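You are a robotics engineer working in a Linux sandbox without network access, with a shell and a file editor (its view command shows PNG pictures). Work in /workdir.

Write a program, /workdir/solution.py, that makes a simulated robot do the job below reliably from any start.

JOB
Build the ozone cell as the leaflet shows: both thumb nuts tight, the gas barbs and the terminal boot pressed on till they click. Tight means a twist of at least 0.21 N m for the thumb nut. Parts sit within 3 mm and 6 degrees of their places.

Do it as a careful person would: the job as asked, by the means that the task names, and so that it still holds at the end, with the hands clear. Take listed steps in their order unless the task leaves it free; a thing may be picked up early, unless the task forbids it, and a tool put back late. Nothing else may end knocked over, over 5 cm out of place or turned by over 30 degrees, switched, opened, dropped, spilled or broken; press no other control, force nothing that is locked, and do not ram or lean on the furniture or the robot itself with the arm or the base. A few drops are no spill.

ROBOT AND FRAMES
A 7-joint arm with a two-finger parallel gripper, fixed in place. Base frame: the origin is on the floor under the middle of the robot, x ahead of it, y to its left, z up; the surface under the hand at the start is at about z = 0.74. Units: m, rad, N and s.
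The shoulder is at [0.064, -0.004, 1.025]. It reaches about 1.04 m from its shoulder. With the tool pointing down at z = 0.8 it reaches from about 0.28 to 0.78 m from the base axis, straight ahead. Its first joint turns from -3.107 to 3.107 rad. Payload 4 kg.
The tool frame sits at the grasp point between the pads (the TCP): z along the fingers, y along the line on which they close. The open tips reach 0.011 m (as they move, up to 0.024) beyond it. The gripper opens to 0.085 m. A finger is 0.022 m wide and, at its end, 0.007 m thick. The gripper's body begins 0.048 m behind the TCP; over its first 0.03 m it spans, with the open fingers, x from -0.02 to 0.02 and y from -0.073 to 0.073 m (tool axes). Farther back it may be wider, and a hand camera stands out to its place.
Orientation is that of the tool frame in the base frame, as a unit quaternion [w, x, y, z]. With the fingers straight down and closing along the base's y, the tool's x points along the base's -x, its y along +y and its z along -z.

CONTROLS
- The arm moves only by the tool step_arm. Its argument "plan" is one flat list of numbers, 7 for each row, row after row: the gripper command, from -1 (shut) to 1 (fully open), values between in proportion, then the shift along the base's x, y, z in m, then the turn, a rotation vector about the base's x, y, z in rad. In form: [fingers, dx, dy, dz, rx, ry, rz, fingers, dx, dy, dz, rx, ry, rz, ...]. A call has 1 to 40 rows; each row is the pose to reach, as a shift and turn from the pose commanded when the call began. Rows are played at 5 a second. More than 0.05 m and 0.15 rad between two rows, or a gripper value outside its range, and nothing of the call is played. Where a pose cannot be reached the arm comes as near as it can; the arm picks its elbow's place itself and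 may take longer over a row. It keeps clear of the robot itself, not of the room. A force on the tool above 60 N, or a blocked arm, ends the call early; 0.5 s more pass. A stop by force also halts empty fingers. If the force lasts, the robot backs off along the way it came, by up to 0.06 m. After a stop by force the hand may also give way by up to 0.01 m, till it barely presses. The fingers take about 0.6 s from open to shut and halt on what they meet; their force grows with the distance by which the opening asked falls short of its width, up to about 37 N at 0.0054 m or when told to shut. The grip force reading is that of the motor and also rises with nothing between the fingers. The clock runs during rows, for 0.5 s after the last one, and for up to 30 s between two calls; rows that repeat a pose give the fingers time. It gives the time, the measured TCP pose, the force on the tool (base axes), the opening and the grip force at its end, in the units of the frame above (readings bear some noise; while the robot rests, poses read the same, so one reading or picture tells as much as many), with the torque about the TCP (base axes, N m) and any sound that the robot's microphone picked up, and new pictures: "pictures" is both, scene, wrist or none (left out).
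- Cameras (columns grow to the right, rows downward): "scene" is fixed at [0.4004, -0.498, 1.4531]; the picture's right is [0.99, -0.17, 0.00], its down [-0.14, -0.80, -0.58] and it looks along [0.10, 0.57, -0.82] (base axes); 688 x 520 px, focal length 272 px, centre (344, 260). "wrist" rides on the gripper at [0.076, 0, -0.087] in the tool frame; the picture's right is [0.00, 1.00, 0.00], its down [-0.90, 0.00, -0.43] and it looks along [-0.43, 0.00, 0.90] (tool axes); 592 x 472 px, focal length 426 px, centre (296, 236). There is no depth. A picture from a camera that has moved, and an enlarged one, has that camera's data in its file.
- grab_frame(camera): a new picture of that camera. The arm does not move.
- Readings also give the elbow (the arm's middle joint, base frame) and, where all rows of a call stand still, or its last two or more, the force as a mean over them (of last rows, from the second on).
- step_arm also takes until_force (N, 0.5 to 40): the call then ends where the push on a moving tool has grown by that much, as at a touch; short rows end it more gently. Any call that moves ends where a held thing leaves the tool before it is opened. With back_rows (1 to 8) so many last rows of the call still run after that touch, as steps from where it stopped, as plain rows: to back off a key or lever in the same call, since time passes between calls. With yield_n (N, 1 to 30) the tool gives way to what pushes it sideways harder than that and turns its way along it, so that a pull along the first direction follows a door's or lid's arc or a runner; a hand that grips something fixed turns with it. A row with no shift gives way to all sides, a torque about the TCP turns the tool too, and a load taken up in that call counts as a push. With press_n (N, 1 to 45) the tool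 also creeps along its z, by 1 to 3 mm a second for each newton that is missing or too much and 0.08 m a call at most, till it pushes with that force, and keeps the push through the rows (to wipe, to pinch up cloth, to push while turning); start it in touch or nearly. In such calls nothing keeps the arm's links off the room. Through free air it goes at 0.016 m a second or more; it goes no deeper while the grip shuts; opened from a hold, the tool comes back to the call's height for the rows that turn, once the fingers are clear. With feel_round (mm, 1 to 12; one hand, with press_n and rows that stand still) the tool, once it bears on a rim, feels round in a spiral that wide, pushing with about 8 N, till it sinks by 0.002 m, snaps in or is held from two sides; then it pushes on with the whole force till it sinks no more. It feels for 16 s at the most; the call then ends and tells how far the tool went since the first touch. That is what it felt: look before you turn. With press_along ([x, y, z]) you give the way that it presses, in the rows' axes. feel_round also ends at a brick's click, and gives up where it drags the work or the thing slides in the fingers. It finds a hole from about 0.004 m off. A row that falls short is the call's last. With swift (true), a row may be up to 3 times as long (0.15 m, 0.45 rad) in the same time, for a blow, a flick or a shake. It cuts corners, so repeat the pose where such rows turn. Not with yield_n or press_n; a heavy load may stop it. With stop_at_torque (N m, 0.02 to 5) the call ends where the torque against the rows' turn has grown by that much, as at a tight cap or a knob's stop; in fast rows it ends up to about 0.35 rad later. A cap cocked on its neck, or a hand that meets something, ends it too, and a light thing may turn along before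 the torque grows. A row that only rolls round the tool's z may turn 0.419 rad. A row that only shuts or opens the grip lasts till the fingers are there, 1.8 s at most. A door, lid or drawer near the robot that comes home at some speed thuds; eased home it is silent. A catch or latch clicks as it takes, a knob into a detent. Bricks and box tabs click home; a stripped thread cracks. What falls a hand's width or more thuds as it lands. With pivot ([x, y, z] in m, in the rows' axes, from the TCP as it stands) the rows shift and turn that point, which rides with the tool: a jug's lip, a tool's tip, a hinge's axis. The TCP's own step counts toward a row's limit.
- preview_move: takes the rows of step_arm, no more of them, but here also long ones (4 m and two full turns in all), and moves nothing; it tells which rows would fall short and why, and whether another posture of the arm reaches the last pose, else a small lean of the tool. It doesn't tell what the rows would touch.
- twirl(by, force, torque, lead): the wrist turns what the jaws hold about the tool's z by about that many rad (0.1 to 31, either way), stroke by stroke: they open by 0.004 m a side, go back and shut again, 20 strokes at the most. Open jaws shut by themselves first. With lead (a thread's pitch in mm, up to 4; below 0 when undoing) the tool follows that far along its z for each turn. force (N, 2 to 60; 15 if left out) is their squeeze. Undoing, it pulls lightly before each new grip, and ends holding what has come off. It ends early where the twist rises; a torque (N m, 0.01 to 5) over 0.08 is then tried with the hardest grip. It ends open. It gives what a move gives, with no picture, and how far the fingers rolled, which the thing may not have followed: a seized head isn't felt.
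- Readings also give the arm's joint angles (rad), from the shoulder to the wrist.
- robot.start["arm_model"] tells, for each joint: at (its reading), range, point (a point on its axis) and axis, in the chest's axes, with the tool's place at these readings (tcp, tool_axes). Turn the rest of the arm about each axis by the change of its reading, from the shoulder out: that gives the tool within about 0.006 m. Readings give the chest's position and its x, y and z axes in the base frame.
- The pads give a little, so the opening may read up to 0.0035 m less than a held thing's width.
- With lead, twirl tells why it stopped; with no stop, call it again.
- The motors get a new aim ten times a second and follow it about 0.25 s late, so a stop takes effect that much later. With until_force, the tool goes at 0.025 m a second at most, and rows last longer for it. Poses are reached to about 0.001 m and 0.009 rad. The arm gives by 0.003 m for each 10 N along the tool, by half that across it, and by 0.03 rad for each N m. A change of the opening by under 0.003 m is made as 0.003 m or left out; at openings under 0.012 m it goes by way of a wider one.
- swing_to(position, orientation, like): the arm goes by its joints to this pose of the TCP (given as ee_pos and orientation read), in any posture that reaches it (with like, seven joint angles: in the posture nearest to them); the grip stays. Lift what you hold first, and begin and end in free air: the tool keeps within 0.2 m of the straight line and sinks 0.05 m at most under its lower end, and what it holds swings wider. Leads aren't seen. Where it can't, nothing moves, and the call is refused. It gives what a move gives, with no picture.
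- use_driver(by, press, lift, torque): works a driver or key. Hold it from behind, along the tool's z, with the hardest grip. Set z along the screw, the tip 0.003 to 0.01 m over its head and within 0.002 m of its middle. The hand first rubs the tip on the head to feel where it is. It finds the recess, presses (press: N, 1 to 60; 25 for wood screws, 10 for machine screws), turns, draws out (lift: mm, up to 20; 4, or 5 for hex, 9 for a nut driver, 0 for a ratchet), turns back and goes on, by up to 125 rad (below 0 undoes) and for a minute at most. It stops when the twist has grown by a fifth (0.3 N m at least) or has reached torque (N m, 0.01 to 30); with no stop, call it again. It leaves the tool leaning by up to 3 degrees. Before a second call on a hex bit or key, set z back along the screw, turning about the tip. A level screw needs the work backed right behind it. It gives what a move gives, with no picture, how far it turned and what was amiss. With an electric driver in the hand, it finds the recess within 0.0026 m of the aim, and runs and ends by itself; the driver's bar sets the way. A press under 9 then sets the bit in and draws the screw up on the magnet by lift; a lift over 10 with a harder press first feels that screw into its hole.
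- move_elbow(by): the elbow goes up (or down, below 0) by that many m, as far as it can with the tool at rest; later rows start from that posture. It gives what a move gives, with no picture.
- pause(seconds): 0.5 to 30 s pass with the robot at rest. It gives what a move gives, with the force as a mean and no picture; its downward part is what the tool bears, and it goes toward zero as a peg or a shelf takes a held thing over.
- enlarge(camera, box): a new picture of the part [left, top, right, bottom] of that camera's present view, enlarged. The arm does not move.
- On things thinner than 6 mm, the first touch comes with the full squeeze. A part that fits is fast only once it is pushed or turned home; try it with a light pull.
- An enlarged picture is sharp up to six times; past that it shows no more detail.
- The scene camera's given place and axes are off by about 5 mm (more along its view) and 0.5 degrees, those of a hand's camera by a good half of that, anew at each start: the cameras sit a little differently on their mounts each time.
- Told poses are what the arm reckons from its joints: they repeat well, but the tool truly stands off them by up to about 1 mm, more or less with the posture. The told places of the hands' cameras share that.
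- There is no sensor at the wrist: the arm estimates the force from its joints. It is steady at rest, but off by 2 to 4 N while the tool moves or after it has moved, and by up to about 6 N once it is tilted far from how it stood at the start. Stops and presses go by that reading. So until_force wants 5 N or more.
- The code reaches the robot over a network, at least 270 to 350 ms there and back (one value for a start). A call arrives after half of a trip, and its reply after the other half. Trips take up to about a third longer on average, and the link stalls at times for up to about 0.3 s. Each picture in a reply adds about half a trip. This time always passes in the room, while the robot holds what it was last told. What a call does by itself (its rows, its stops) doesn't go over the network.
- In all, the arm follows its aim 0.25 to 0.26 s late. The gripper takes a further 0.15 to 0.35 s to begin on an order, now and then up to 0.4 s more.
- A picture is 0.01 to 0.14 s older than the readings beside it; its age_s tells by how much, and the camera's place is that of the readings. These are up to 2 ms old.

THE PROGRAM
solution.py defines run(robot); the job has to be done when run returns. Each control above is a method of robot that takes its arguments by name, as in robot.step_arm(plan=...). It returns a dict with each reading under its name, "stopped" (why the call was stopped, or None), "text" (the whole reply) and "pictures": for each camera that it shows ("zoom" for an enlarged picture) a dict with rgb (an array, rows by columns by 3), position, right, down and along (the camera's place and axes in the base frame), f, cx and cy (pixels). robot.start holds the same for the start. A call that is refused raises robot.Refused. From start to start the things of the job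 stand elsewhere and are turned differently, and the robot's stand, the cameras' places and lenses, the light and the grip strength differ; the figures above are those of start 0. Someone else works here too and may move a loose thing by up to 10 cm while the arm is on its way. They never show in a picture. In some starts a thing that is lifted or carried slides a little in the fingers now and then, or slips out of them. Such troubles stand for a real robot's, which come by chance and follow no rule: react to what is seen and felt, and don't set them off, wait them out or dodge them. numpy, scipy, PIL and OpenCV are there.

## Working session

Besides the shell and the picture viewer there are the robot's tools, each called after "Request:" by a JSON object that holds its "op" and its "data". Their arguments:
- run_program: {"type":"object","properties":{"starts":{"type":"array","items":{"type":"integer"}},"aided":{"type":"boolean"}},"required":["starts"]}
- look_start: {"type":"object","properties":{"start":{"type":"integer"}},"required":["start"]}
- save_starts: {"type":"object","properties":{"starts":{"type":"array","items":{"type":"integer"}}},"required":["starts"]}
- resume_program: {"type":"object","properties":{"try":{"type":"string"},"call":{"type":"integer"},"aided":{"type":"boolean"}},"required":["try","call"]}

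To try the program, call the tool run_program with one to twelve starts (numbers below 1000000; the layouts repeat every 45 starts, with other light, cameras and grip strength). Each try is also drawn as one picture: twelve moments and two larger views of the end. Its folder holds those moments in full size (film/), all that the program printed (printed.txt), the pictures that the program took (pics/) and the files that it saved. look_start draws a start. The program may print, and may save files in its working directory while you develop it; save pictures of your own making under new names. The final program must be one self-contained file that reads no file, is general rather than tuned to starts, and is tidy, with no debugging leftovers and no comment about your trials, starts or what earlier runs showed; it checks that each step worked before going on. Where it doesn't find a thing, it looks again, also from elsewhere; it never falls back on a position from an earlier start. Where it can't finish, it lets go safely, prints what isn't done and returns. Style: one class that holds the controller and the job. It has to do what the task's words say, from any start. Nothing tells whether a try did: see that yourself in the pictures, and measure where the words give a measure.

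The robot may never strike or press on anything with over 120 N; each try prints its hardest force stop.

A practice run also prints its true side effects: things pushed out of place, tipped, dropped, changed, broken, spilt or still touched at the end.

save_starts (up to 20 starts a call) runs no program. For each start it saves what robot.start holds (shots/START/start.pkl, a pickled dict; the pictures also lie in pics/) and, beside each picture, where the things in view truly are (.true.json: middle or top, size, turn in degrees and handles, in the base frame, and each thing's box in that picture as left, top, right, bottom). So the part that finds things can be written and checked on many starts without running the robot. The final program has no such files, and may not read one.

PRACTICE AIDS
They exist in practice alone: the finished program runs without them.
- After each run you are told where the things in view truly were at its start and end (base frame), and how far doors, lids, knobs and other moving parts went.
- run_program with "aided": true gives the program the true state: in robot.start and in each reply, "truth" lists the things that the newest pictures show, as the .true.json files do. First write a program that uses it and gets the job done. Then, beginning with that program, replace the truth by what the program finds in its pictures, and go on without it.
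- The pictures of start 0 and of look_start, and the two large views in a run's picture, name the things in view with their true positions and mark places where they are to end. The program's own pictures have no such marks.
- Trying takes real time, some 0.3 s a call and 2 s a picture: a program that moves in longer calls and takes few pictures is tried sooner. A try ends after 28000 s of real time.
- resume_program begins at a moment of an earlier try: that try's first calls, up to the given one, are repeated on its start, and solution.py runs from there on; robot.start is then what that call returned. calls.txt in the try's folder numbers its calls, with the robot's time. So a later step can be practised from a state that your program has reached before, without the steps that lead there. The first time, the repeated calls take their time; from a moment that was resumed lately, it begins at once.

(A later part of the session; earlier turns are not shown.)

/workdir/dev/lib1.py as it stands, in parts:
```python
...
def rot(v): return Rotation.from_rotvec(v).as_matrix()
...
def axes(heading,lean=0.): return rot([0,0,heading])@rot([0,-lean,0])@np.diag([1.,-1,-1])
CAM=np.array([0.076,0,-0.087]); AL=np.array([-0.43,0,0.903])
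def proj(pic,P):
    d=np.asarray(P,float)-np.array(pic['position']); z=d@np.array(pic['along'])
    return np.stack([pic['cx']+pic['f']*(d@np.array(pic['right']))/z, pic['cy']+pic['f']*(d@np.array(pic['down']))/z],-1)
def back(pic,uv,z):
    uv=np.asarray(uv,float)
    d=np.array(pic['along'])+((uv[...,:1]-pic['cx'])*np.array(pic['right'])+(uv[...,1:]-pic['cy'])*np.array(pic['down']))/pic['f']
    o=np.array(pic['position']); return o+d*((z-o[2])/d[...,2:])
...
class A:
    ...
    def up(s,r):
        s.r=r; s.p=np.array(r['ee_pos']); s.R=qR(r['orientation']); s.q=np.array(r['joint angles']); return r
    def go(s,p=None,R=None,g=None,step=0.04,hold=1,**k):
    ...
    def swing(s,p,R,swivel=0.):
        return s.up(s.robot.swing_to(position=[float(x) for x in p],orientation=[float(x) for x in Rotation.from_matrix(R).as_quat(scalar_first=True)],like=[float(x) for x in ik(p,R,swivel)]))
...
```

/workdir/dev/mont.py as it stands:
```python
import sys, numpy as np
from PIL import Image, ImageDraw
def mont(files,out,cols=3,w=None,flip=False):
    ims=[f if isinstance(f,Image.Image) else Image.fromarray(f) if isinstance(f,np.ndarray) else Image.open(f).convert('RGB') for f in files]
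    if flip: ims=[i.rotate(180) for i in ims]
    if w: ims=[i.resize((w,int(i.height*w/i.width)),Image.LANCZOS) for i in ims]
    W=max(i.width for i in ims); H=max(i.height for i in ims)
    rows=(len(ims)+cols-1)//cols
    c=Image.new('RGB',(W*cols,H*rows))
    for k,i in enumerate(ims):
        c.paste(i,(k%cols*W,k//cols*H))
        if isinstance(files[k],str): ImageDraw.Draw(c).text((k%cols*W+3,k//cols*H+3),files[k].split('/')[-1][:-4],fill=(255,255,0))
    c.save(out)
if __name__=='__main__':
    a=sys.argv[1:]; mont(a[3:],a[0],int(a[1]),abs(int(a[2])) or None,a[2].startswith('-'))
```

```bash
cd /workdir; ls $(ls -d runs/* | tail -1); cat $(ls -d runs/* | tail -1)/log.txt
```

```text
calls.txt
film
film.png
log.txt
pics
printed.txt
solution.py
 [0. 0. 0.] err [-0.2 -0.2 -0.1] [ 0. -6.  4.] [-1.6, 0.5, 1.5]
 [0. 0. 0.] err [-0.2 -0.2 -0.1] [ 0. -6.  4.] [-1.6, 0.5, 1.5]
 [0. 0. 0.] err [-0.1 -0.2 -0.1] [ 0. -6.  4.] [-1.6, 0.5, 1.5]
long [0. 0. 0.] err [-0.1 -0.1 -0.1] [ 0. -6.  4.] [-1.6, 0.6, 1.5]
pause [-0.2 -0.2 -0.1]
 [0.3 0.  0. ] err [-0.5 -0.1 -0.1] [ 0. -6.  4.] [-1.5, 0.5, 1.5]
 [0.3 0.  0. ] err [-0.7 -0.2 -0.1] [ 0. -6.  4.] [-1.6, 0.5, 1.5]
 [0.3 0.  0. ] err [-0.2  0.3  0.1] [ 0. -6.  4.] [-1.6, 1.3, 0.3]
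 [0.3 0.  0. ] err [-0.5  0.3  0.2] [ 0. -6.  4.] [-1.6, 1.3, 0.4]
 [0.3 0.  0. ] err [ 0.1 -0.6  0.1] [ 0. -6.  4.] [-1.2, 1.3, 0.6]
 [0.3 0.  0. ] err [-0.3 -0.5  0.1] [ 0. -6.  4.] [-1.2, 1.4, 0.7]
 [ 0.  -0.3  0. ] err [-0.3 -0.2  0.1] [ 0. -6.  4.] [-1.2, 1.4, 0.7]
 [ 0.  -0.3  0. ] err [-0.3  0.2  0.1] [ 0. -6.  4.] [-1.3, 1.3, 0.7]
 [ 0.  -0.3  0. ] err [-0.3  0.4  0.1] [ 0. -6.  4.] [-1.3, 1.3, 0.7]
 [ 0.  -0.3  0. ] err [-0.3  0.7  0.1] [ 0. -6.  4.] [-1.2, 1.4, 0.7]
 [ 0.  -0.3  0. ] err [ 0.  -0.5  0.1] [ 0. -6.  4.] [-1.1, 1.1, 1.5]
 [ 0.  -0.3  0. ] err [ 0.  -0.2  0.1] [ 0. -6.  4.] [-1.1, 1.0, 1.6]
 [ 0.  0. -5.] err [ 0.  -0.  -0.1] [ 0. -6.  4.] [0.1, 1.2, 2.6]
 [ 0.  0. -5.] err [0.3 0.1 0.1] [ 0. -6.  4.] [-0.4, 2.3, 3.3]
 [ 0.  0. -5.] err [-0.1 -0.   0.1] [ 0. -6.  4.] [-1.3, 1.7, 3.1]
 [ 0.  0. -5.] err [ 0.   0.1 -0.1] [ 0. -6.  4.] [-1.3, 1.0, 3.0]
 [  0.   0. -10.] err [ 0.4 -0.1 -0.4] [ 0. -6.  4.] [-1.0, 1.7, 2.0]
 [  0.   0. -10.] err [ 0.1 -0.1 -0.3] [ 0. -6.  4.] [0.8, 0.6, 1.8]
 [  0.   0. -10.] err [ 0.  -0.3 -0.5] [ 0. -6.  4.] [-1.2, 1.2, 1.9]
 [ 0.  0. 10.] err [-0.4 -0.4  0.1] [ 0. -6.  4.] [0.2, 1.2, 0.7]
 [ 0.  0. 10.] err [0.  0.1 0.3] [ 0. -6.  4.] [-1.0, 1.0, 0.6]
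 [ 0.  0. 10.] err [-0.6 -0.3  0. ] [ 0. -6.  4.] [-1.7, 1.1, 0.5]
uf [  0.   0. -10.] err [ 0.  -0.3 -0.1] [ 0. -6.  4.] [0.2, 2.5, 1.7]
uf [  0.   0. -10.] err [-0.1 -0.3 -0.1] [ 0. -6.  4.] [-1.5, -0.1, 2.9]
```

```bash
cd /workdir
cd runs/006_start0/pics; python3 /workdir/dev/mont.py /tmp/a.png 3 500 $(ls *wrist.png | tail -5)
```

```text
(no output)
```

View /tmp/a.png

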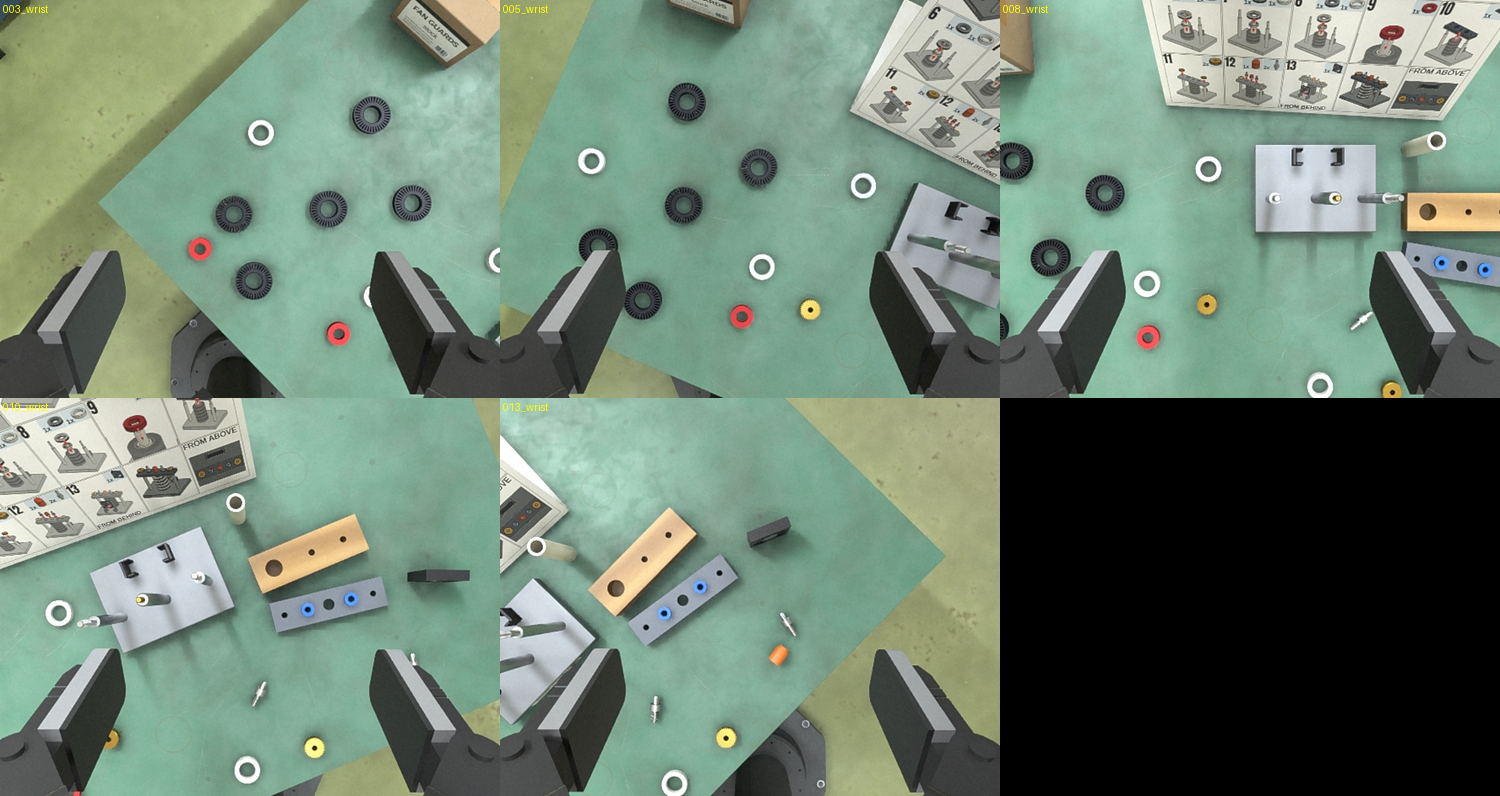

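```bash
cd /workdir; cat dev/lib1.py > solution.py; cat >> solution.py <<'EOF'
import pickle
def run(robot):
    a=A(robot); D={'truth':robot.start['truth'],'survey':[],'base':[],'near':[],'swing':[]}
    def shot():
        r=robot.grab_frame(camera='wrist'); p=r['pictures']['wrist']; p['tcp']=a.p.copy(); p['R']=a.R.copy(); p['q']=a.q.copy(); p['truth']=r.get('truth'); return p
    a.go(a.p+[0,0,0.08])
    for phi in np.linspace(1,-1,7):
        R=axes(phi,0.44); c=np.array([0.06+0.57*np.cos(phi),0.57*np.sin(phi),1.35]); p=c-R@CAM
        a.swing(p,R); D['survey'].append(shot())
    b=[t for t in D['truth'] if t['name']=='cell base'][0]; y=np.radians(b['yaw'])
    E=np.array(b['centre'])+rot([0,0,y])@[0,-0.015,0]; E[2]=0.98; phi=np.arctan2(E[1],E[0]-0.06)
    a.swing(E+[0,0,0.08],axes(phi-2.36))
    for h in (-2.36,-0.79,0.79,2.36):
        a.swing(E,axes(phi+h)); D['base'].append(shot())
        e=[a.p-E]
        for dz in (0.003,-0.003):
            a.up(robot.step_arm(plan=[1,0,0,dz,0,0,0]*2)); e.append(a.p-E-[0,0,max(dz,0)])
        D['swing'].append(e)
    pickle.dump(D,open('data.pkl','wb'))
EOF
```

```text
(no output)
```

Request:
{"op": "run_program", "data": {"starts": [1,2,4,5,8,12,15,17], "aided": true}}

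```text
start 1: the program ran to its end; ended at 65 s after 32 calls; force stops 0; side effects: none; picture: runs/008_start1/film.png
truly, at the start (base frame, m): cell base middle [0.528, -0.104, 0.819], turned 174.0 degrees; tube seal middle [0.303, -0.129, 0.744], turned -39.0 degrees; tube seal middle [0.356, -0.051, 0.744], turned 24.0 degrees; ceramic tube middle [0.518, -0.242, 0.782], turned -163.0 degrees; cooling disc middle [0.318, 0.403, 0.745], turned 101.0 degrees; cell spacer middle [0.454, 0.418, 0.744], turned -102.0 degrees; cooling disc middle [0.351, 0.236, 0.745], turned -17.0 degrees; cell spacer middle [0.394, 0.113, 0.744], turned -101.0 degrees; cooling disc middle [0.721, 0.207, 0.745], turned 96.0 degrees; cell spacer middle [0.345, 0.038, 0.744], turned 20.0 degrees; cooling disc middle [0.521, 0.068, 0.745], turned -34.0 degrees; cell spacer middle [0.602, 0.156, 0.744], turned -4.0 degrees; cooling disc middle [0.669, 0.392, 0.745], turned -105.0 degrees; cell head middle [0.525, -0.537, 0.75], turned -112.0 degrees; cell fan middle [0.406, -0.467, 0.77], turned -56.0 degrees; thumb nut middle [0.393, -0.145, 0.747], turned 38.0 degrees
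truly, at the end (base frame, m): cell base middle [0.528, -0.104, 0.819], turned 174.0 degrees; tube seal middle [0.303, -0.129, 0.744], turned -39.0 degrees; tube seal middle [0.356, -0.051, 0.744], turned 24.0 degrees; ceramic tube middle [0.518, -0.242, 0.782], turned -163.0 degrees; cooling disc middle [0.318, 0.403, 0.745], turned 101.0 degrees; cell spacer middle [0.454, 0.418, 0.744], turned -102.0 degrees; cooling disc middle [0.351, 0.236, 0.745], turned -17.0 degrees; cell spacer middle [0.394, 0.113, 0.744], turned -101.0 degrees; cooling disc middle [0.721, 0.207, 0.745], turned 96.0 degrees; cell spacer middle [0.345, 0.038, 0.744], turned 20.0 degrees; cooling disc middle [0.521, 0.068, 0.745], turned -34.0 degrees; cell spacer middle [0.602, 0.156, 0.744], turned -4.0 degrees; cooling disc middle [0.669, 0.392, 0.745], turned -105.0 degrees; cell head middle [0.525, -0.537, 0.75], turned -112.0 degrees; cell fan middle [0.406, -0.467, 0.77], turned -56.0 degrees; thumb nut middle [0.393, -0.145, 0.747], turned 38.0 degrees

start 2: the program ran to its end; ended at 64 s after 32 calls; force stops 0; side effects: none; picture: runs/008_start2/film.png
truly, at the start (base frame, m): cell base middle [0.453, -0.141, 0.819], turned 178.0 degrees; tube seal middle [0.371, 0.101, 0.744], turned -75.0 degrees; tube seal middle [0.331, -0.004, 0.744], turned 104.0 degrees; ceramic tube middle [0.307, -0.135, 0.782], turned 131.0 degrees; cooling disc middle [0.535, -0.018, 0.745], turned 23.0 degrees; cell spacer middle [0.468, 0.195, 0.744], turned 151.0 degrees; cooling disc middle [0.523, 0.324, 0.745], turned -162.0 degrees; cell spacer middle [0.446, 0.292, 0.744], turned -148.0 degrees; cooling disc middle [0.593, 0.192, 0.745], turned 142.0 degrees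; cell spacer middle [0.619, 0.078, 0.744], turned 162.0 degrees; cooling disc middle [0.303, 0.236, 0.745], turned 140.0 degrees; cell spacer middle [0.625, -0.076, 0.744], turned 108.0 degrees; cooling disc middle [0.423, 0.029, 0.745], turned 66.0 degrees; cell head middle [0.501, -0.314, 0.75], turned -101.0 degrees; cell fan middle [0.45, -0.518, 0.77], turned -120.0 degrees; thumb nut middle [0.321, -0.405, 0.747], turned 82.0 degrees
truly, at the end (base frame, m): cell base middle [0.453, -0.141, 0.819], turned 178.0 degrees; tube seal middle [0.371, 0.101, 0.744], turned -75.0 degrees; tube seal middle [0.331, -0.004, 0.744], turned 104.0 degrees; ceramic tube middle [0.307, -0.135, 0.782], turned 131.0 degrees; cooling disc middle [0.535, -0.018, 0.745], turned 23.0 degrees; cell spacer middle [0.468, 0.195, 0.744], turned 151.0 degrees; cooling disc middle [0.523, 0.324, 0.745], turned -162.0 degrees; cell spacer middle [0.446, 0.292, 0.744], turned -148.0 degrees; cooling disc middle [0.593, 0.192, 0.745], turned 142.0 degrees; cell spacer middle [0.619, 0.078, 0.744], turned 162.0 degrees; cooling disc middle [0.303, 0.236, 0.745], turned 140.0 degrees; cell spacer middle [0.625, -0.076, 0.744], turned 108.0 degrees; cooling disc middle [0.423, 0.029, 0.745], turned 66.0 degrees; cell head middle [0.501, -0.314, 0.75], turned -101.0 degrees; cell fan middle [0.45, -0.518, 0.77], turned -120.0 degrees; thumb nut middle [0.321, -0.405, 0.747], turned 82.0 degrees

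start 4: the program ran to its end; ended at 64 s after 32 calls; force stops 0; side effects: none; picture: runs/008_start4/film.png
truly, at the start (base frame, m): cell base middle [0.635, -0.1, 0.819], turned -90.0 degrees; tube seal middle [0.751, -0.024, 0.744], turned -41.0 degrees; tube seal middle [0.745, -0.163, 0.744], turned 13.0 degrees; ceramic tube middle [0.88, -0.272, 0.782], turned 59.0 degrees; cooling disc middle [0.468, 0.025, 0.745], turned 131.0 degrees; cell spacer middle [0.526, -0.068, 0.744], turned -124.0 degrees; cooling disc middle [0.553, 0.235, 0.745], turned 162.0 degrees; cell spacer middle [0.666, 0.042, 0.744], turned -149.0 degrees; cooling disc middle [0.432, 0.182, 0.745], turned 24.0 degrees; cell spacer middle [0.43, -0.224, 0.744], turned 22.0 degrees; cooling disc middle [0.661, 0.124, 0.745], turned 37.0 degrees; cell spacer middle [0.743, 0.098, 0.744], turned -18.0 degrees; cooling disc middle [0.692, 0.307, 0.745], turned -106.0 degrees; cell head middle [0.545, -0.344, 0.75], turned -77.0 degrees; cell fan middle [0.446, -0.41, 0.77], turned -80.0 degrees; thumb nut middle [0.421, -0.061, 0.747], turned -67.0 degrees
truly, at the end (base frame, m): cell base middle [0.635, -0.1, 0.819], turned -90.0 degrees; tube seal middle [0.751, -0.024, 0.744], turned -41.0 degrees; tube seal middle [0.745, -0.163, 0.744], turned 13.0 degrees; ceramic tube middle [0.88, -0.272, 0.782], turned 59.0 degrees; cooling disc middle [0.468, 0.025, 0.745], turned 131.0 degrees; cell spacer middle [0.526, -0.068, 0.744], turned -124.0 degrees; cooling disc middle [0.553, 0.235, 0.745], turned 162.0 degrees; cell spacer middle [0.666, 0.042, 0.744], turned -149.0 degrees; cooling disc middle [0.432, 0.182, 0.745], turned 24.0 degrees; cell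 spacer middle [0.43, -0.224, 0.744], turned 22.0 degrees; cooling disc middle [0.661, 0.124, 0.745], turned 37.0 degrees; cell spacer middle [0.743, 0.098, 0.744], turned -18.0 degrees; cooling disc middle [0.692, 0.307, 0.745], turned -106.0 degrees; cell head middle [0.545, -0.344, 0.75], turned -77.0 degrees; cell fan middle [0.446, -0.41, 0.77], turned -80.0 degrees; thumb nut middle [0.421, -0.061, 0.747], turned -67.0 degrees

start 5: the program ran to its end; ended at 65 s after 32 calls; force stops 0; side effects: none; picture: runs/008_start5/film.png
truly, at the start (base frame, m): cell base middle [0.617, 0.071, 0.819], turned 20.0 degrees; tube seal middle [0.367, 0.269, 0.744], turned -107.0 degrees; tube seal middle [0.373, 0.333, 0.744], turned -112.0 degrees; ceramic tube middle [0.368, -0.144, 0.782], turned -155.0 degrees; cooling disc middle [0.375, 0.466, 0.745], turned 51.0 degrees; cell spacer middle [0.449, 0.057, 0.744], turned 144.0 degrees; cooling disc middle [0.751, 0.413, 0.745], turned -121.0 degrees; cell spacer middle [0.509, 0.348, 0.744], turned -102.0 degrees; cooling disc middle [0.522, 0.253, 0.745], turned -112.0 degrees; cell spacer middle [0.491, 0.487, 0.744], turned 58.0 degrees; cooling disc middle [0.68, 0.619, 0.745], turned -88.0 degrees; cell spacer middle [0.462, 0.583, 0.744], turned -113.0 degrees; cooling disc middle [0.686, 0.233, 0.745], turned 100.0 degrees; cell head middle [0.603, -0.376, 0.75], turned -163.0 degrees; cell fan middle [0.423, -0.303, 0.77], turned -106.0 degrees; thumb nut middle [0.457, 0.146, 0.747], turned 157.0 degrees
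truly, at the end (base frame, m): cell base middle [0.617, 0.071, 0.819], turned 20.0 degrees; tube seal middle [0.367, 0.269, 0.744], turned -107.0 degrees; tube seal middle [0.373, 0.333, 0.744], turned -112.0 degrees; ceramic tube middle [0.368, -0.144, 0.782], turned -155.0 degrees; cooling disc middle [0.375, 0.466, 0.745], turned 51.0 degrees; cell spacer middle [0.449, 0.057, 0.744], turned 144.0 degrees; cooling disc middle [0.751, 0.413, 0.745], turned -121.0 degrees; cell spacer middle [0.509, 0.348, 0.744], turned -102.0 degrees; cooling disc middle [0.522, 0.253, 0.745], turned -112.0 degrees; cell spacer middle [0.491, 0.487, 0.744], turned 58.0 degrees; cooling disc middle [0.68, 0.619, 0.745], turned -88.0 degrees; cell spacer middle [0.462, 0.583, 0.744], turned -113.0 degrees; cooling disc middle [0.686, 0.233, 0.745], turned 100.0 degrees; cell head middle [0.603, -0.376, 0.75], turned -163.0 degrees; cell fan middle [0.423, -0.303, 0.77], turned -106.0 degrees; thumb nut middle [0.457, 0.146, 0.747], turned 157.0 degrees

start 8: the program ran to its end; ended at 64 s after 32 calls; force stops 0; side effects: none; picture: runs/008_start8/film.png
truly, at the start (base frame, m): cell base middle [0.601, -0.053, 0.819], turned 79.0 degrees; tube seal middle [0.621, 0.527, 0.744], turned 138.0 degrees; tube seal middle [0.611, 0.202, 0.744], turned -6.0 degrees; ceramic tube middle [0.422, -0.413, 0.782], turned 142.0 degrees; cooling disc middle [0.464, 0.14, 0.745], turned 148.0 degrees; cell spacer middle [0.446, 0.417, 0.744], turned -1.0 degrees; cooling disc middle [0.707, 0.307, 0.745], turned -173.0 degrees; cell spacer middle [0.553, 0.096, 0.744], turned 50.0 degrees; cooling disc middle [0.693, 0.133, 0.745], turned 130.0 degrees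; cell spacer middle [0.699, 0.542, 0.744], turned -154.0 degrees; cooling disc middle [0.639, 0.397, 0.745], turned -6.0 degrees; cell spacer middle [0.616, 0.299, 0.744], turned -68.0 degrees; cooling disc middle [0.533, 0.354, 0.745], turned -163.0 degrees; cell head middle [0.502, -0.236, 0.75], turned 177.0 degrees; cell fan middle [0.463, -0.323, 0.77], turned -109.0 degrees; thumb nut middle [0.633, -0.478, 0.747], turned 10.0 degrees
truly, at the end (base frame, m): cell base middle [0.601, -0.053, 0.819], turned 79.0 degrees; tube seal middle [0.621, 0.527, 0.744], turned 138.0 degrees; tube seal middle [0.611, 0.202, 0.744], turned -6.0 degrees; ceramic tube middle [0.422, -0.413, 0.782], turned 142.0 degrees; cooling disc middle [0.464, 0.14, 0.745], turned 148.0 degrees; cell spacer middle [0.446, 0.417, 0.744], turned -1.0 degrees; cooling disc middle [0.707, 0.307, 0.745], turned -173.0 degrees; cell spacer middle [0.553, 0.096, 0.744], turned 50.0 degrees; cooling disc middle [0.693, 0.133, 0.745], turned 130.0 degrees; cell spacer middle [0.699, 0.542, 0.744], turned -154.0 degrees; cooling disc middle [0.639, 0.397, 0.745], turned -6.0 degrees; cell spacer middle [0.616, 0.299, 0.744], turned -68.0 degrees; cooling disc middle [0.533, 0.354, 0.745], turned -163.0 degrees; cell head middle [0.502, -0.236, 0.75], turned 177.0 degrees; cell fan middle [0.463, -0.323, 0.77], turned -109.0 degrees; thumb nut middle [0.633, -0.478, 0.747], turned 10.0 degrees

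start 12: the program ran to its end; ended at 62 s after 32 calls; force stops 0; side effects: none; picture: runs/008_start12/film.png
truly, at the start (base frame, m): cell base middle [0.581, 0.082, 0.819], turned -90.0 degrees; tube seal middle [0.671, 0.233, 0.744], turned 157.0 degrees; tube seal middle [0.431, 0.236, 0.744], turned 22.0 degrees; ceramic tube middle [0.473, 0.056, 0.782], turned -55.0 degrees; cooling disc middle [0.47, 0.427, 0.745], turned 61.0 degrees; cell spacer middle [0.39, 0.084, 0.744], turned 158.0 degrees; cooling disc middle [0.4, 0.327, 0.745], turned -175.0 degrees; cell spacer middle [0.461, 0.122, 0.744], turned -135.0 degrees; cooling disc middle [0.447, 0.52, 0.745], turned -19.0 degrees; cell spacer middle [0.626, -0.079, 0.744], turned -68.0 degrees; cooling disc middle [0.57, 0.31, 0.745], turned -164.0 degrees; cell spacer middle [0.702, 0.102, 0.744], turned -14.0 degrees; cooling disc middle [0.588, 0.421, 0.745], turned 113.0 degrees; cell head middle [0.485, -0.206, 0.75], turned -81.0 degrees; cell fan middle [0.615, -0.373, 0.77], turned -93.0 degrees; thumb nut middle [0.428, -0.069, 0.747], turned 139.0 degrees
truly, at the end (base frame, m): cell base middle [0.581, 0.082, 0.819], turned -90.0 degrees; tube seal middle [0.671, 0.233, 0.744], turned 157.0 degrees; tube seal middle [0.431, 0.236, 0.744], turned 22.0 degrees; ceramic tube middle [0.473, 0.056, 0.782], turned -55.0 degrees; cooling disc middle [0.47, 0.427, 0.745], turned 61.0 degrees; cell spacer middle [0.39, 0.084, 0.744], turned 158.0 degrees; cooling disc middle [0.4, 0.327, 0.745], turned -175.0 degrees; cell spacer middle [0.461, 0.122, 0.744], turned -135.0 degrees; cooling disc middle [0.447, 0.52, 0.745], turned -19.0 degrees; cell spacer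 middle [0.626, -0.079, 0.744], turned -68.0 degrees; cooling disc middle [0.57, 0.31, 0.745], turned -164.0 degrees; cell spacer middle [0.702, 0.102, 0.744], turned -14.0 degrees; cooling disc middle [0.588, 0.421, 0.745], turned 113.0 degrees; cell head middle [0.485, -0.206, 0.75], turned -81.0 degrees; cell fan middle [0.615, -0.373, 0.77], turned -93.0 degrees; thumb nut middle [0.428, -0.069, 0.747], turned 139.0 degrees

start 15: the program ran to its end; ended at 64 s after 32 calls; force stops 0; side effects: none; picture: runs/008_start15/film.png
truly, at the start (base frame, m): cell base middle [0.67, -0.065, 0.819], turned -72.0 degrees; tube seal middle [0.523, 0.31, 0.744], turned 43.0 degrees; tube seal middle [0.431, 0.038, 0.744], turned 38.0 degrees; ceramic tube middle [0.542, -0.129, 0.782], turned -170.0 degrees; cooling disc middle [0.753, 0.105, 0.745], turned 154.0 degrees; cell spacer middle [0.511, 0.233, 0.744], turned 173.0 degrees; cooling disc middle [0.645, 0.39, 0.745], turned 2.0 degrees; cell spacer middle [0.732, 0.19, 0.744], turned -25.0 degrees; cooling disc middle [0.597, 0.109, 0.745], turned -52.0 degrees; cell spacer middle [0.486, -0.093, 0.744], turned -77.0 degrees; cooling disc middle [0.811, 0.218, 0.745], turned 8.0 degrees; cell spacer middle [0.526, 0.013, 0.744], turned 150.0 degrees; cooling disc middle [0.504, 0.118, 0.745], turned 155.0 degrees; cell head middle [0.634, -0.566, 0.75], turned 153.0 degrees; cell fan middle [0.419, -0.428, 0.77], turned -85.0 degrees; thumb nut middle [0.755, -0.23, 0.747], turned 11.0 degrees
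truly, at the end (base frame, m): cell base middle [0.67, -0.065, 0.819], turned -72.0 degrees; tube seal middle [0.523, 0.31, 0.744], turned 43.0 degrees; tube seal middle [0.431, 0.038, 0.744], turned 38.0 degrees; ceramic tube middle [0.542, -0.129, 0.782], turned -170.0 degrees; cooling disc middle [0.753, 0.105, 0.745], turned 154.0 degrees; cell spacer middle [0.511, 0.233, 0.744], turned 173.0 degrees; cooling disc middle [0.645, 0.39, 0.745], turned 2.0 degrees; cell spacer middle [0.732, 0.19, 0.744], turned -25.0 degrees; cooling disc middle [0.597, 0.109, 0.745], turned -52.0 degrees; cell spacer middle [0.486, -0.093, 0.744], turned -77.0 degrees; cooling disc middle [0.811, 0.218, 0.745], turned 8.0 degrees; cell spacer middle [0.526, 0.013, 0.744], turned 150.0 degrees; cooling disc middle [0.504, 0.118, 0.745], turned 155.0 degrees; cell head middle [0.634, -0.566, 0.75], turned 153.0 degrees; cell fan middle [0.419, -0.428, 0.77], turned -85.0 degrees; thumb nut middle [0.755, -0.23, 0.747], turned 11.0 degrees

start 17: the program ran to its end; ended at 64 s after 32 calls; force stops 0; side effects: none; picture: runs/008_start17/film.png
truly, at the start (base frame, m): cell base middle [0.634, 0.011, 0.819], turned -118.0 degrees; tube seal middle [0.441, -0.06, 0.744], turned -84.0 degrees; tube seal middle [0.497, 0.397, 0.744], turned -137.0 degrees; ceramic tube middle [0.419, -0.231, 0.782], turned -91.0 degrees; cooling disc middle [0.447, 0.531, 0.745], turned -125.0 degrees; cell spacer middle [0.489, 0.231, 0.744], turned 25.0 degrees; cooling disc middle [0.676, 0.203, 0.745], turned -53.0 degrees; cell spacer middle [0.639, 0.482, 0.744], turned 71.0 degrees; cooling disc middle [0.693, 0.379, 0.745], turned -100.0 degrees; cell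 spacer middle [0.566, 0.159, 0.744], turned 10.0 degrees; cooling disc middle [0.413, 0.315, 0.745], turned -86.0 degrees; cell spacer middle [0.4, 0.232, 0.744], turned 26.0 degrees; cooling disc middle [0.6, 0.378, 0.745], turned -4.0 degrees; cell head middle [0.417, 0.086, 0.75], turned 64.0 degrees; cell fan middle [0.366, -0.22, 0.77], turned -124.0 degrees; thumb nut middle [0.479, -0.154, 0.747], turned 167.0 degrees
truly, at the end (base frame, m): cell base middle [0.634, 0.011, 0.819], turned -118.0 degrees; tube seal middle [0.441, -0.06, 0.744], turned -84.0 degrees; tube seal middle [0.497, 0.397, 0.744], turned -137.0 degrees; ceramic tube middle [0.419, -0.231, 0.782], turned -91.0 degrees; cooling disc middle [0.447, 0.531, 0.745], turned -125.0 degrees; cell spacer middle [0.489, 0.231, 0.744], turned 25.0 degrees; cooling disc middle [0.676, 0.203, 0.745], turned -53.0 degrees; cell spacer middle [0.639, 0.482, 0.744], turned 71.0 degrees; cooling disc middle [0.693, 0.379, 0.745], turned -100.0 degrees; cell spacer middle [0.566, 0.159, 0.744], turned 10.0 degrees; cooling disc middle [0.413, 0.315, 0.745], turned -86.0 degrees; cell spacer middle [0.4, 0.232, 0.744], turned 26.0 degrees; cooling disc middle [0.6, 0.378, 0.745], turned -4.0 degrees; cell head middle [0.417, 0.086, 0.75], turned 64.0 degrees; cell fan middle [0.366, -0.22, 0.77], turned -124.0 degrees; thumb nut middle [0.479, -0.154, 0.747], turned 167.0 degrees
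```

```bash
cd /workdir; python3 - <<'EOF'
import pickle,glob,numpy as np,sys
sys.path.insert(0,'dev'); from mont import mont
E=[];ims=[]
for f in sorted(glob.glob('runs/008_start*/data.pkl')):
    D=pickle.load(open(f,'rb')); E+=D['swing']; ims.append(D['base'][len(ims)%4]['rgb'])
E=np.array(E)*1000; print(E.std(0)); print([np.corrcoef(E[:,0,k],E[:,1,k])[0,1].round(2) for k in range(3)],[np.corrcoef(E[:,2,k],E[:,1,k])[0,1].round(2) for k in range(3)])
mont(ims,'/tmp/a.png',4,420)
EOF
```

```text
[[0.20750639 0.29601398 0.28367014]
 [0.17513139 0.26194871 0.27865119]
 [0.19805402 0.27285795 0.33364406]]
[np.float64(0.61), np.float64(0.62), np.float64(-0.05)] [np.float64(0.54), np.float64(0.83), np.float64(-0.26)]
```

View /tmp/a.png

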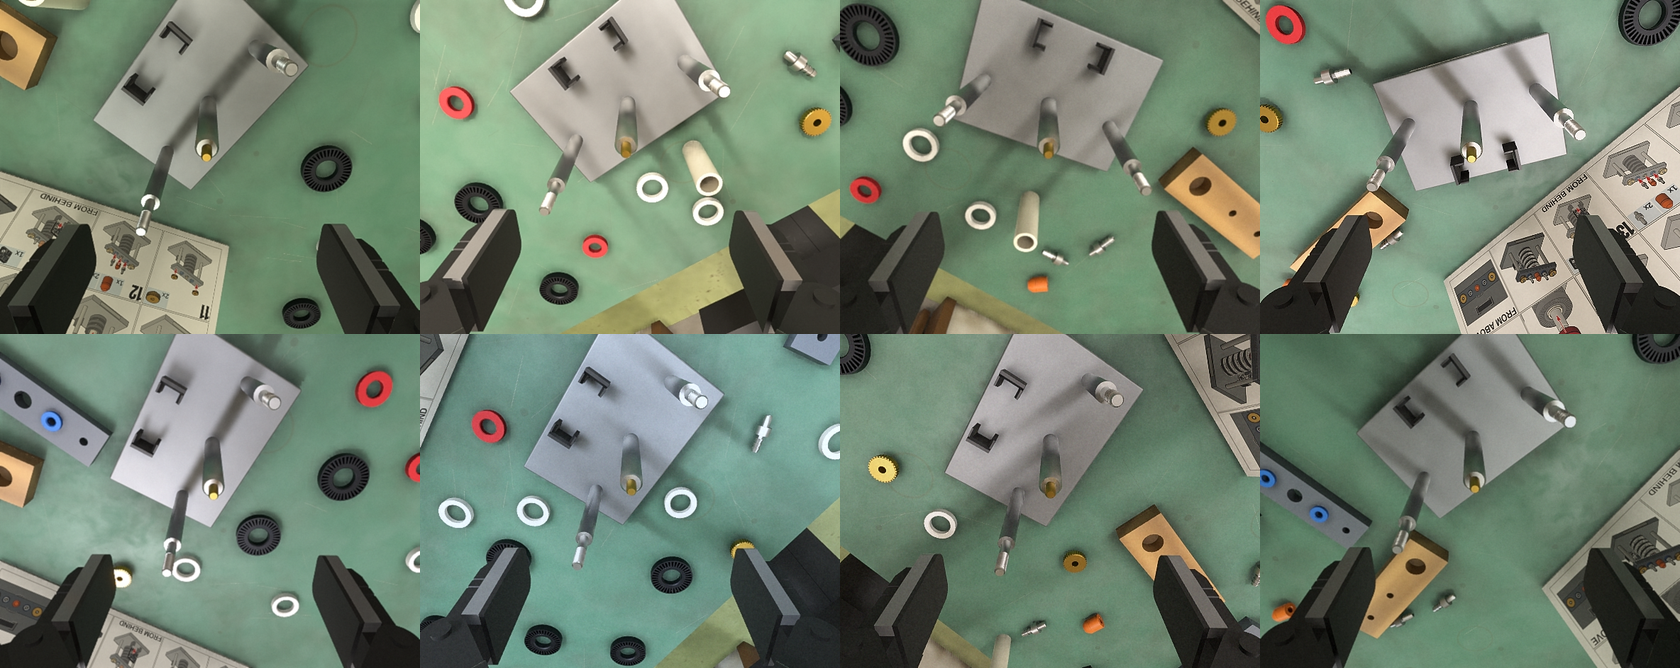

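```bash
cd /workdir; cat > /tmp/c.py <<'EOF'
import pickle,glob,numpy as np,sys,cv2
sys.path.insert(0,'dev'); from mont import mont; from lib1 import *
np.set_printoptions(precision=2)
S={};ims=[]
for f in sorted(glob.glob('runs/008_start*/data.pkl')):
    D=pickle.load(open(f,'rb')); mats=[]
    for k,p in enumerate(D['survey']):
        im=cv2.GaussianBlur(p['rgb'].astype(np.float32),(0,0),0.8); L=np.log(im+8)
        F=np.dstack([L[...,0]-L[...,1],L[...,2]-L[...,1],L[...,1]])
        g=(F[...,0]<-0.13)&(F[...,1]<-0.03)&(F[...,1]>F[...,0]-0.05)
        m=np.median(F[g],0); mats.append(m); F-=m
        if k==3: ims.append(np.clip(np.dstack([F[...,0]*400+100,F[...,0]*400+100,F[...,1]*400+128]),0,255).astype(np.uint8))
        for t in D['truth']:
            n=t['name'].split()[-1]; r={'seal':.013,'disc':.02,'spacer':.016,'nut':.009,'tube':.0105,'fan':0.003,'head':.015,'base':.04}[n]
            z={'head':.756,'base':.76}.get(n,t['foot_top_z'][1])
            P=np.array([[t['centre'][0]+r*np.cos(a),t['centre'][1]+r*np.sin(a),z] for a in np.arange(24)*.262]); uv=proj(p,P).round().astype(int)
            if uv.min()<0 or uv[:,0].max()>591 or uv[:,1].max()>290: continue
            S.setdefault(n,[]).append(np.median(F[uv[:,1],uv[:,0]],0))
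    print(f[-14:-9],np.mean(mats,0),np.std(mats,0))
for k,v in S.items(): print(k,len(v),np.percentile(v,2,0),np.median(v,0),np.percentile(v,98,0))
mont(ims,'/tmp/a.png',4,400)
EOF
python3 /tmp/c.py
```

```text
tart1 [-0.24 -0.24  4.99] [0.01 0.01 0.03]
art12 [-0.18 -0.2   5.29] [0.01 0.01 0.04]
art15 [-0.2  -0.21  4.97] [0.01 0.01 0.05]
art17 [-0.18 -0.15  5.19] [0.01 0.01 0.05]
tart2 [-0.22 -0.13  5.07] [0.01 0.01 0.03]
tart4 [-0.28 -0.07  5.15] [0.01 0.01 0.05]
tart5 [-0.19 -0.16  5.06] [0.01 0.01 0.04]
tart8 [-0.25 -0.2   4.91] [0.01 0.01 0.04]
spacer 50 [ 0.14  0.06 -0.  ] [0.21 0.13 0.37] [0.24 0.17 0.57]
disc 90 [ 0.17  0.13 -1.34] [ 0.2   0.18 -0.89] [ 0.23  0.22 -0.65]
tube 6 [0.16 0.01 0.04] [0.22 0.07 0.29] [0.25 0.13 0.41]
head 15 [ 0.18  0.17 -0.14] [ 0.19  0.2  -0.08] [0.21 0.22 0.02]
fan 14 [ 0.06  0.03 -0.71] [ 0.23  0.14 -0.5 ] [ 0.25  0.15 -0.2 ]
seal 23 [ 0.81  0.08 -0.74] [ 1.13  0.16 -0.64] [ 1.34  0.19 -0.44]
base 11 [0.22 0.15 0.06] [0.23 0.16 0.15] [0.24 0.18 0.22]
nut 6 [ 0.2 -0.6 -0.2] [ 0.35 -0.44  0.2 ] [ 0.47 -0.04  0.55]
```

View /tmp/a.png

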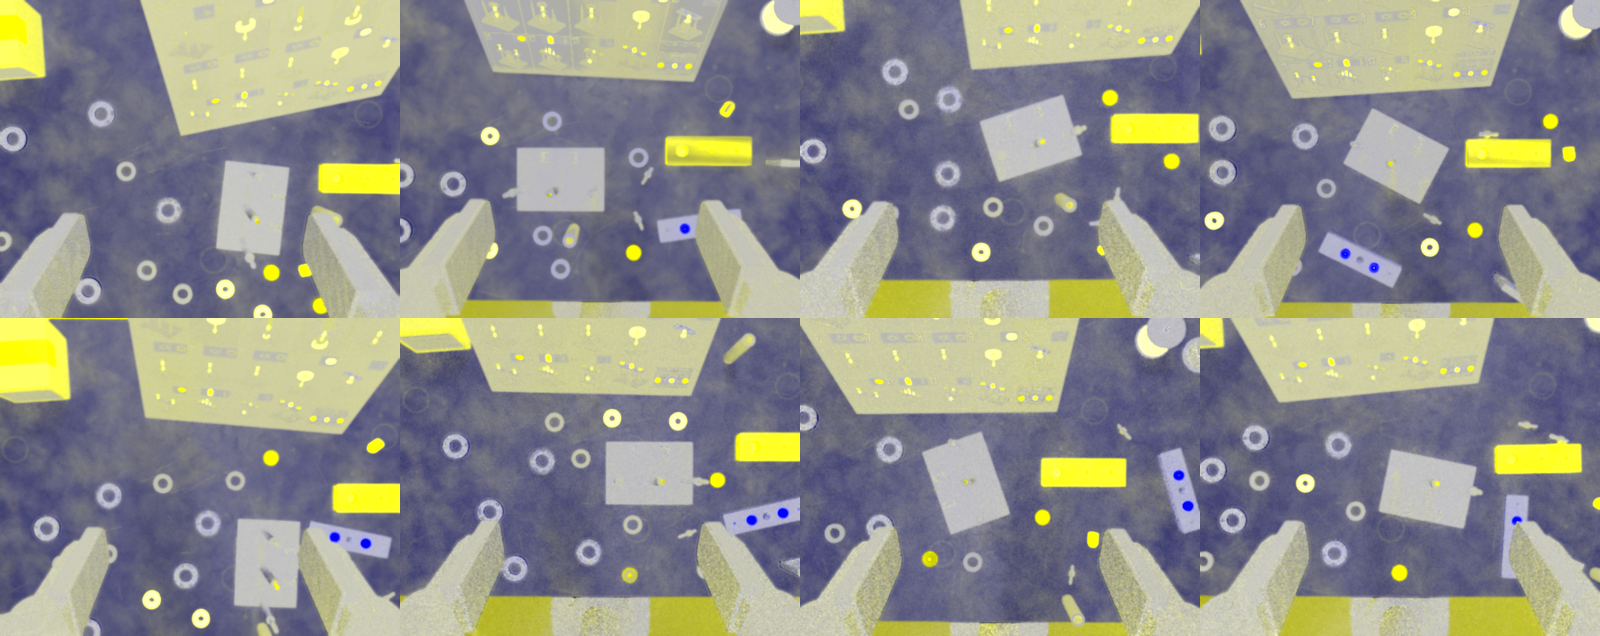

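```bash
cd /workdir; cat > /tmp/c.py <<'EOF'
import pickle,glob,numpy as np,sys,cv2,json
sys.path.insert(0,'dev'); from mont import mont; from lib1 import *
from PIL import Image
seen={}
for f in sorted(glob.glob('runs/008_start*/data.pkl')):
    D=pickle.load(open(f,'rb'))
    for p in D['survey']+D['base']:
        for t in p['truth'] or []: seen.setdefault(t['name'],set()).add((tuple(t['size']),t['tilt'],tuple(t['foot_top_z'])))
for k,v in seen.items():
    if k.split()[-1] not in('seal','disc','spacer','tube','base','head','fan','nut'): print(k,v)
d='runs/004_start0/pics/'
def ortho(n,uv0,uv1,z,L,W,s):
    p=json.load(open(d+n+'_zoom.json')); im=np.array(Image.open(d+n+'_zoom.png').convert('RGB')); H,Wd=im.shape[:2]; k=Wd/500
    a,b=[back(p,(Wd-1-u*k,H-1-v*k),z) for u,v in (uv0,uv1)]; ex=(b-a)/np.linalg.norm(b-a); ey=np.cross([0,0,1],ex)
    X,Y=np.meshgrid(np.arange(-4*s,(L+4)*s)/s,np.arange(-W*s,W*s)/s)
    uv=proj(p,a+(X[...,None]*ex+Y[...,None]*ey)/1000).astype(np.float32); o=cv2.remap(im,uv[...,0],uv[...,1],cv2.INTER_CUBIC)
    for x in range(0,L+3,1):
        cv2.line(o,((x+4)*s,0),((x+4)*s,20 if x%5==0 else 8),(255,255,0),1)
        if x%5==0: cv2.putText(o,str(x),((x+4)*s,34),0,.45,(255,255,0))
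    for y in range(-W,W): cv2.line(o,(0,(y+W)*s),(20 if y%5==0 else 8,(y+W)*s),(255,255,0),1)
    print(n,a,b,np.degrees(np.arctan2(ex[1],ex[0])),p['position'])
    return o
mont([ortho('024',(205,431-398),(322,718-398),.748,42,12,14),ortho('022',(1208-1000,255),(1372-1000,108),.75,30,12,14)],'/tmp/a.png',2)
EOF
python3 /tmp/c.py
```

```text
gas barb {((0.016, 0.016, 0.04), 90, (0.74, 0.756))}
024 [ 0.3907 -0.4097  0.748 ] [ 0.3516 -0.4007  0.748 ] 166.96601320899413 [0.3148, -0.3634, 1.0023]
022 [ 0.3464 -0.3492  0.75  ] [ 0.3504 -0.3771  0.75  ] -81.81164406260868 [0.2949, -0.3196, 1.0053]
```

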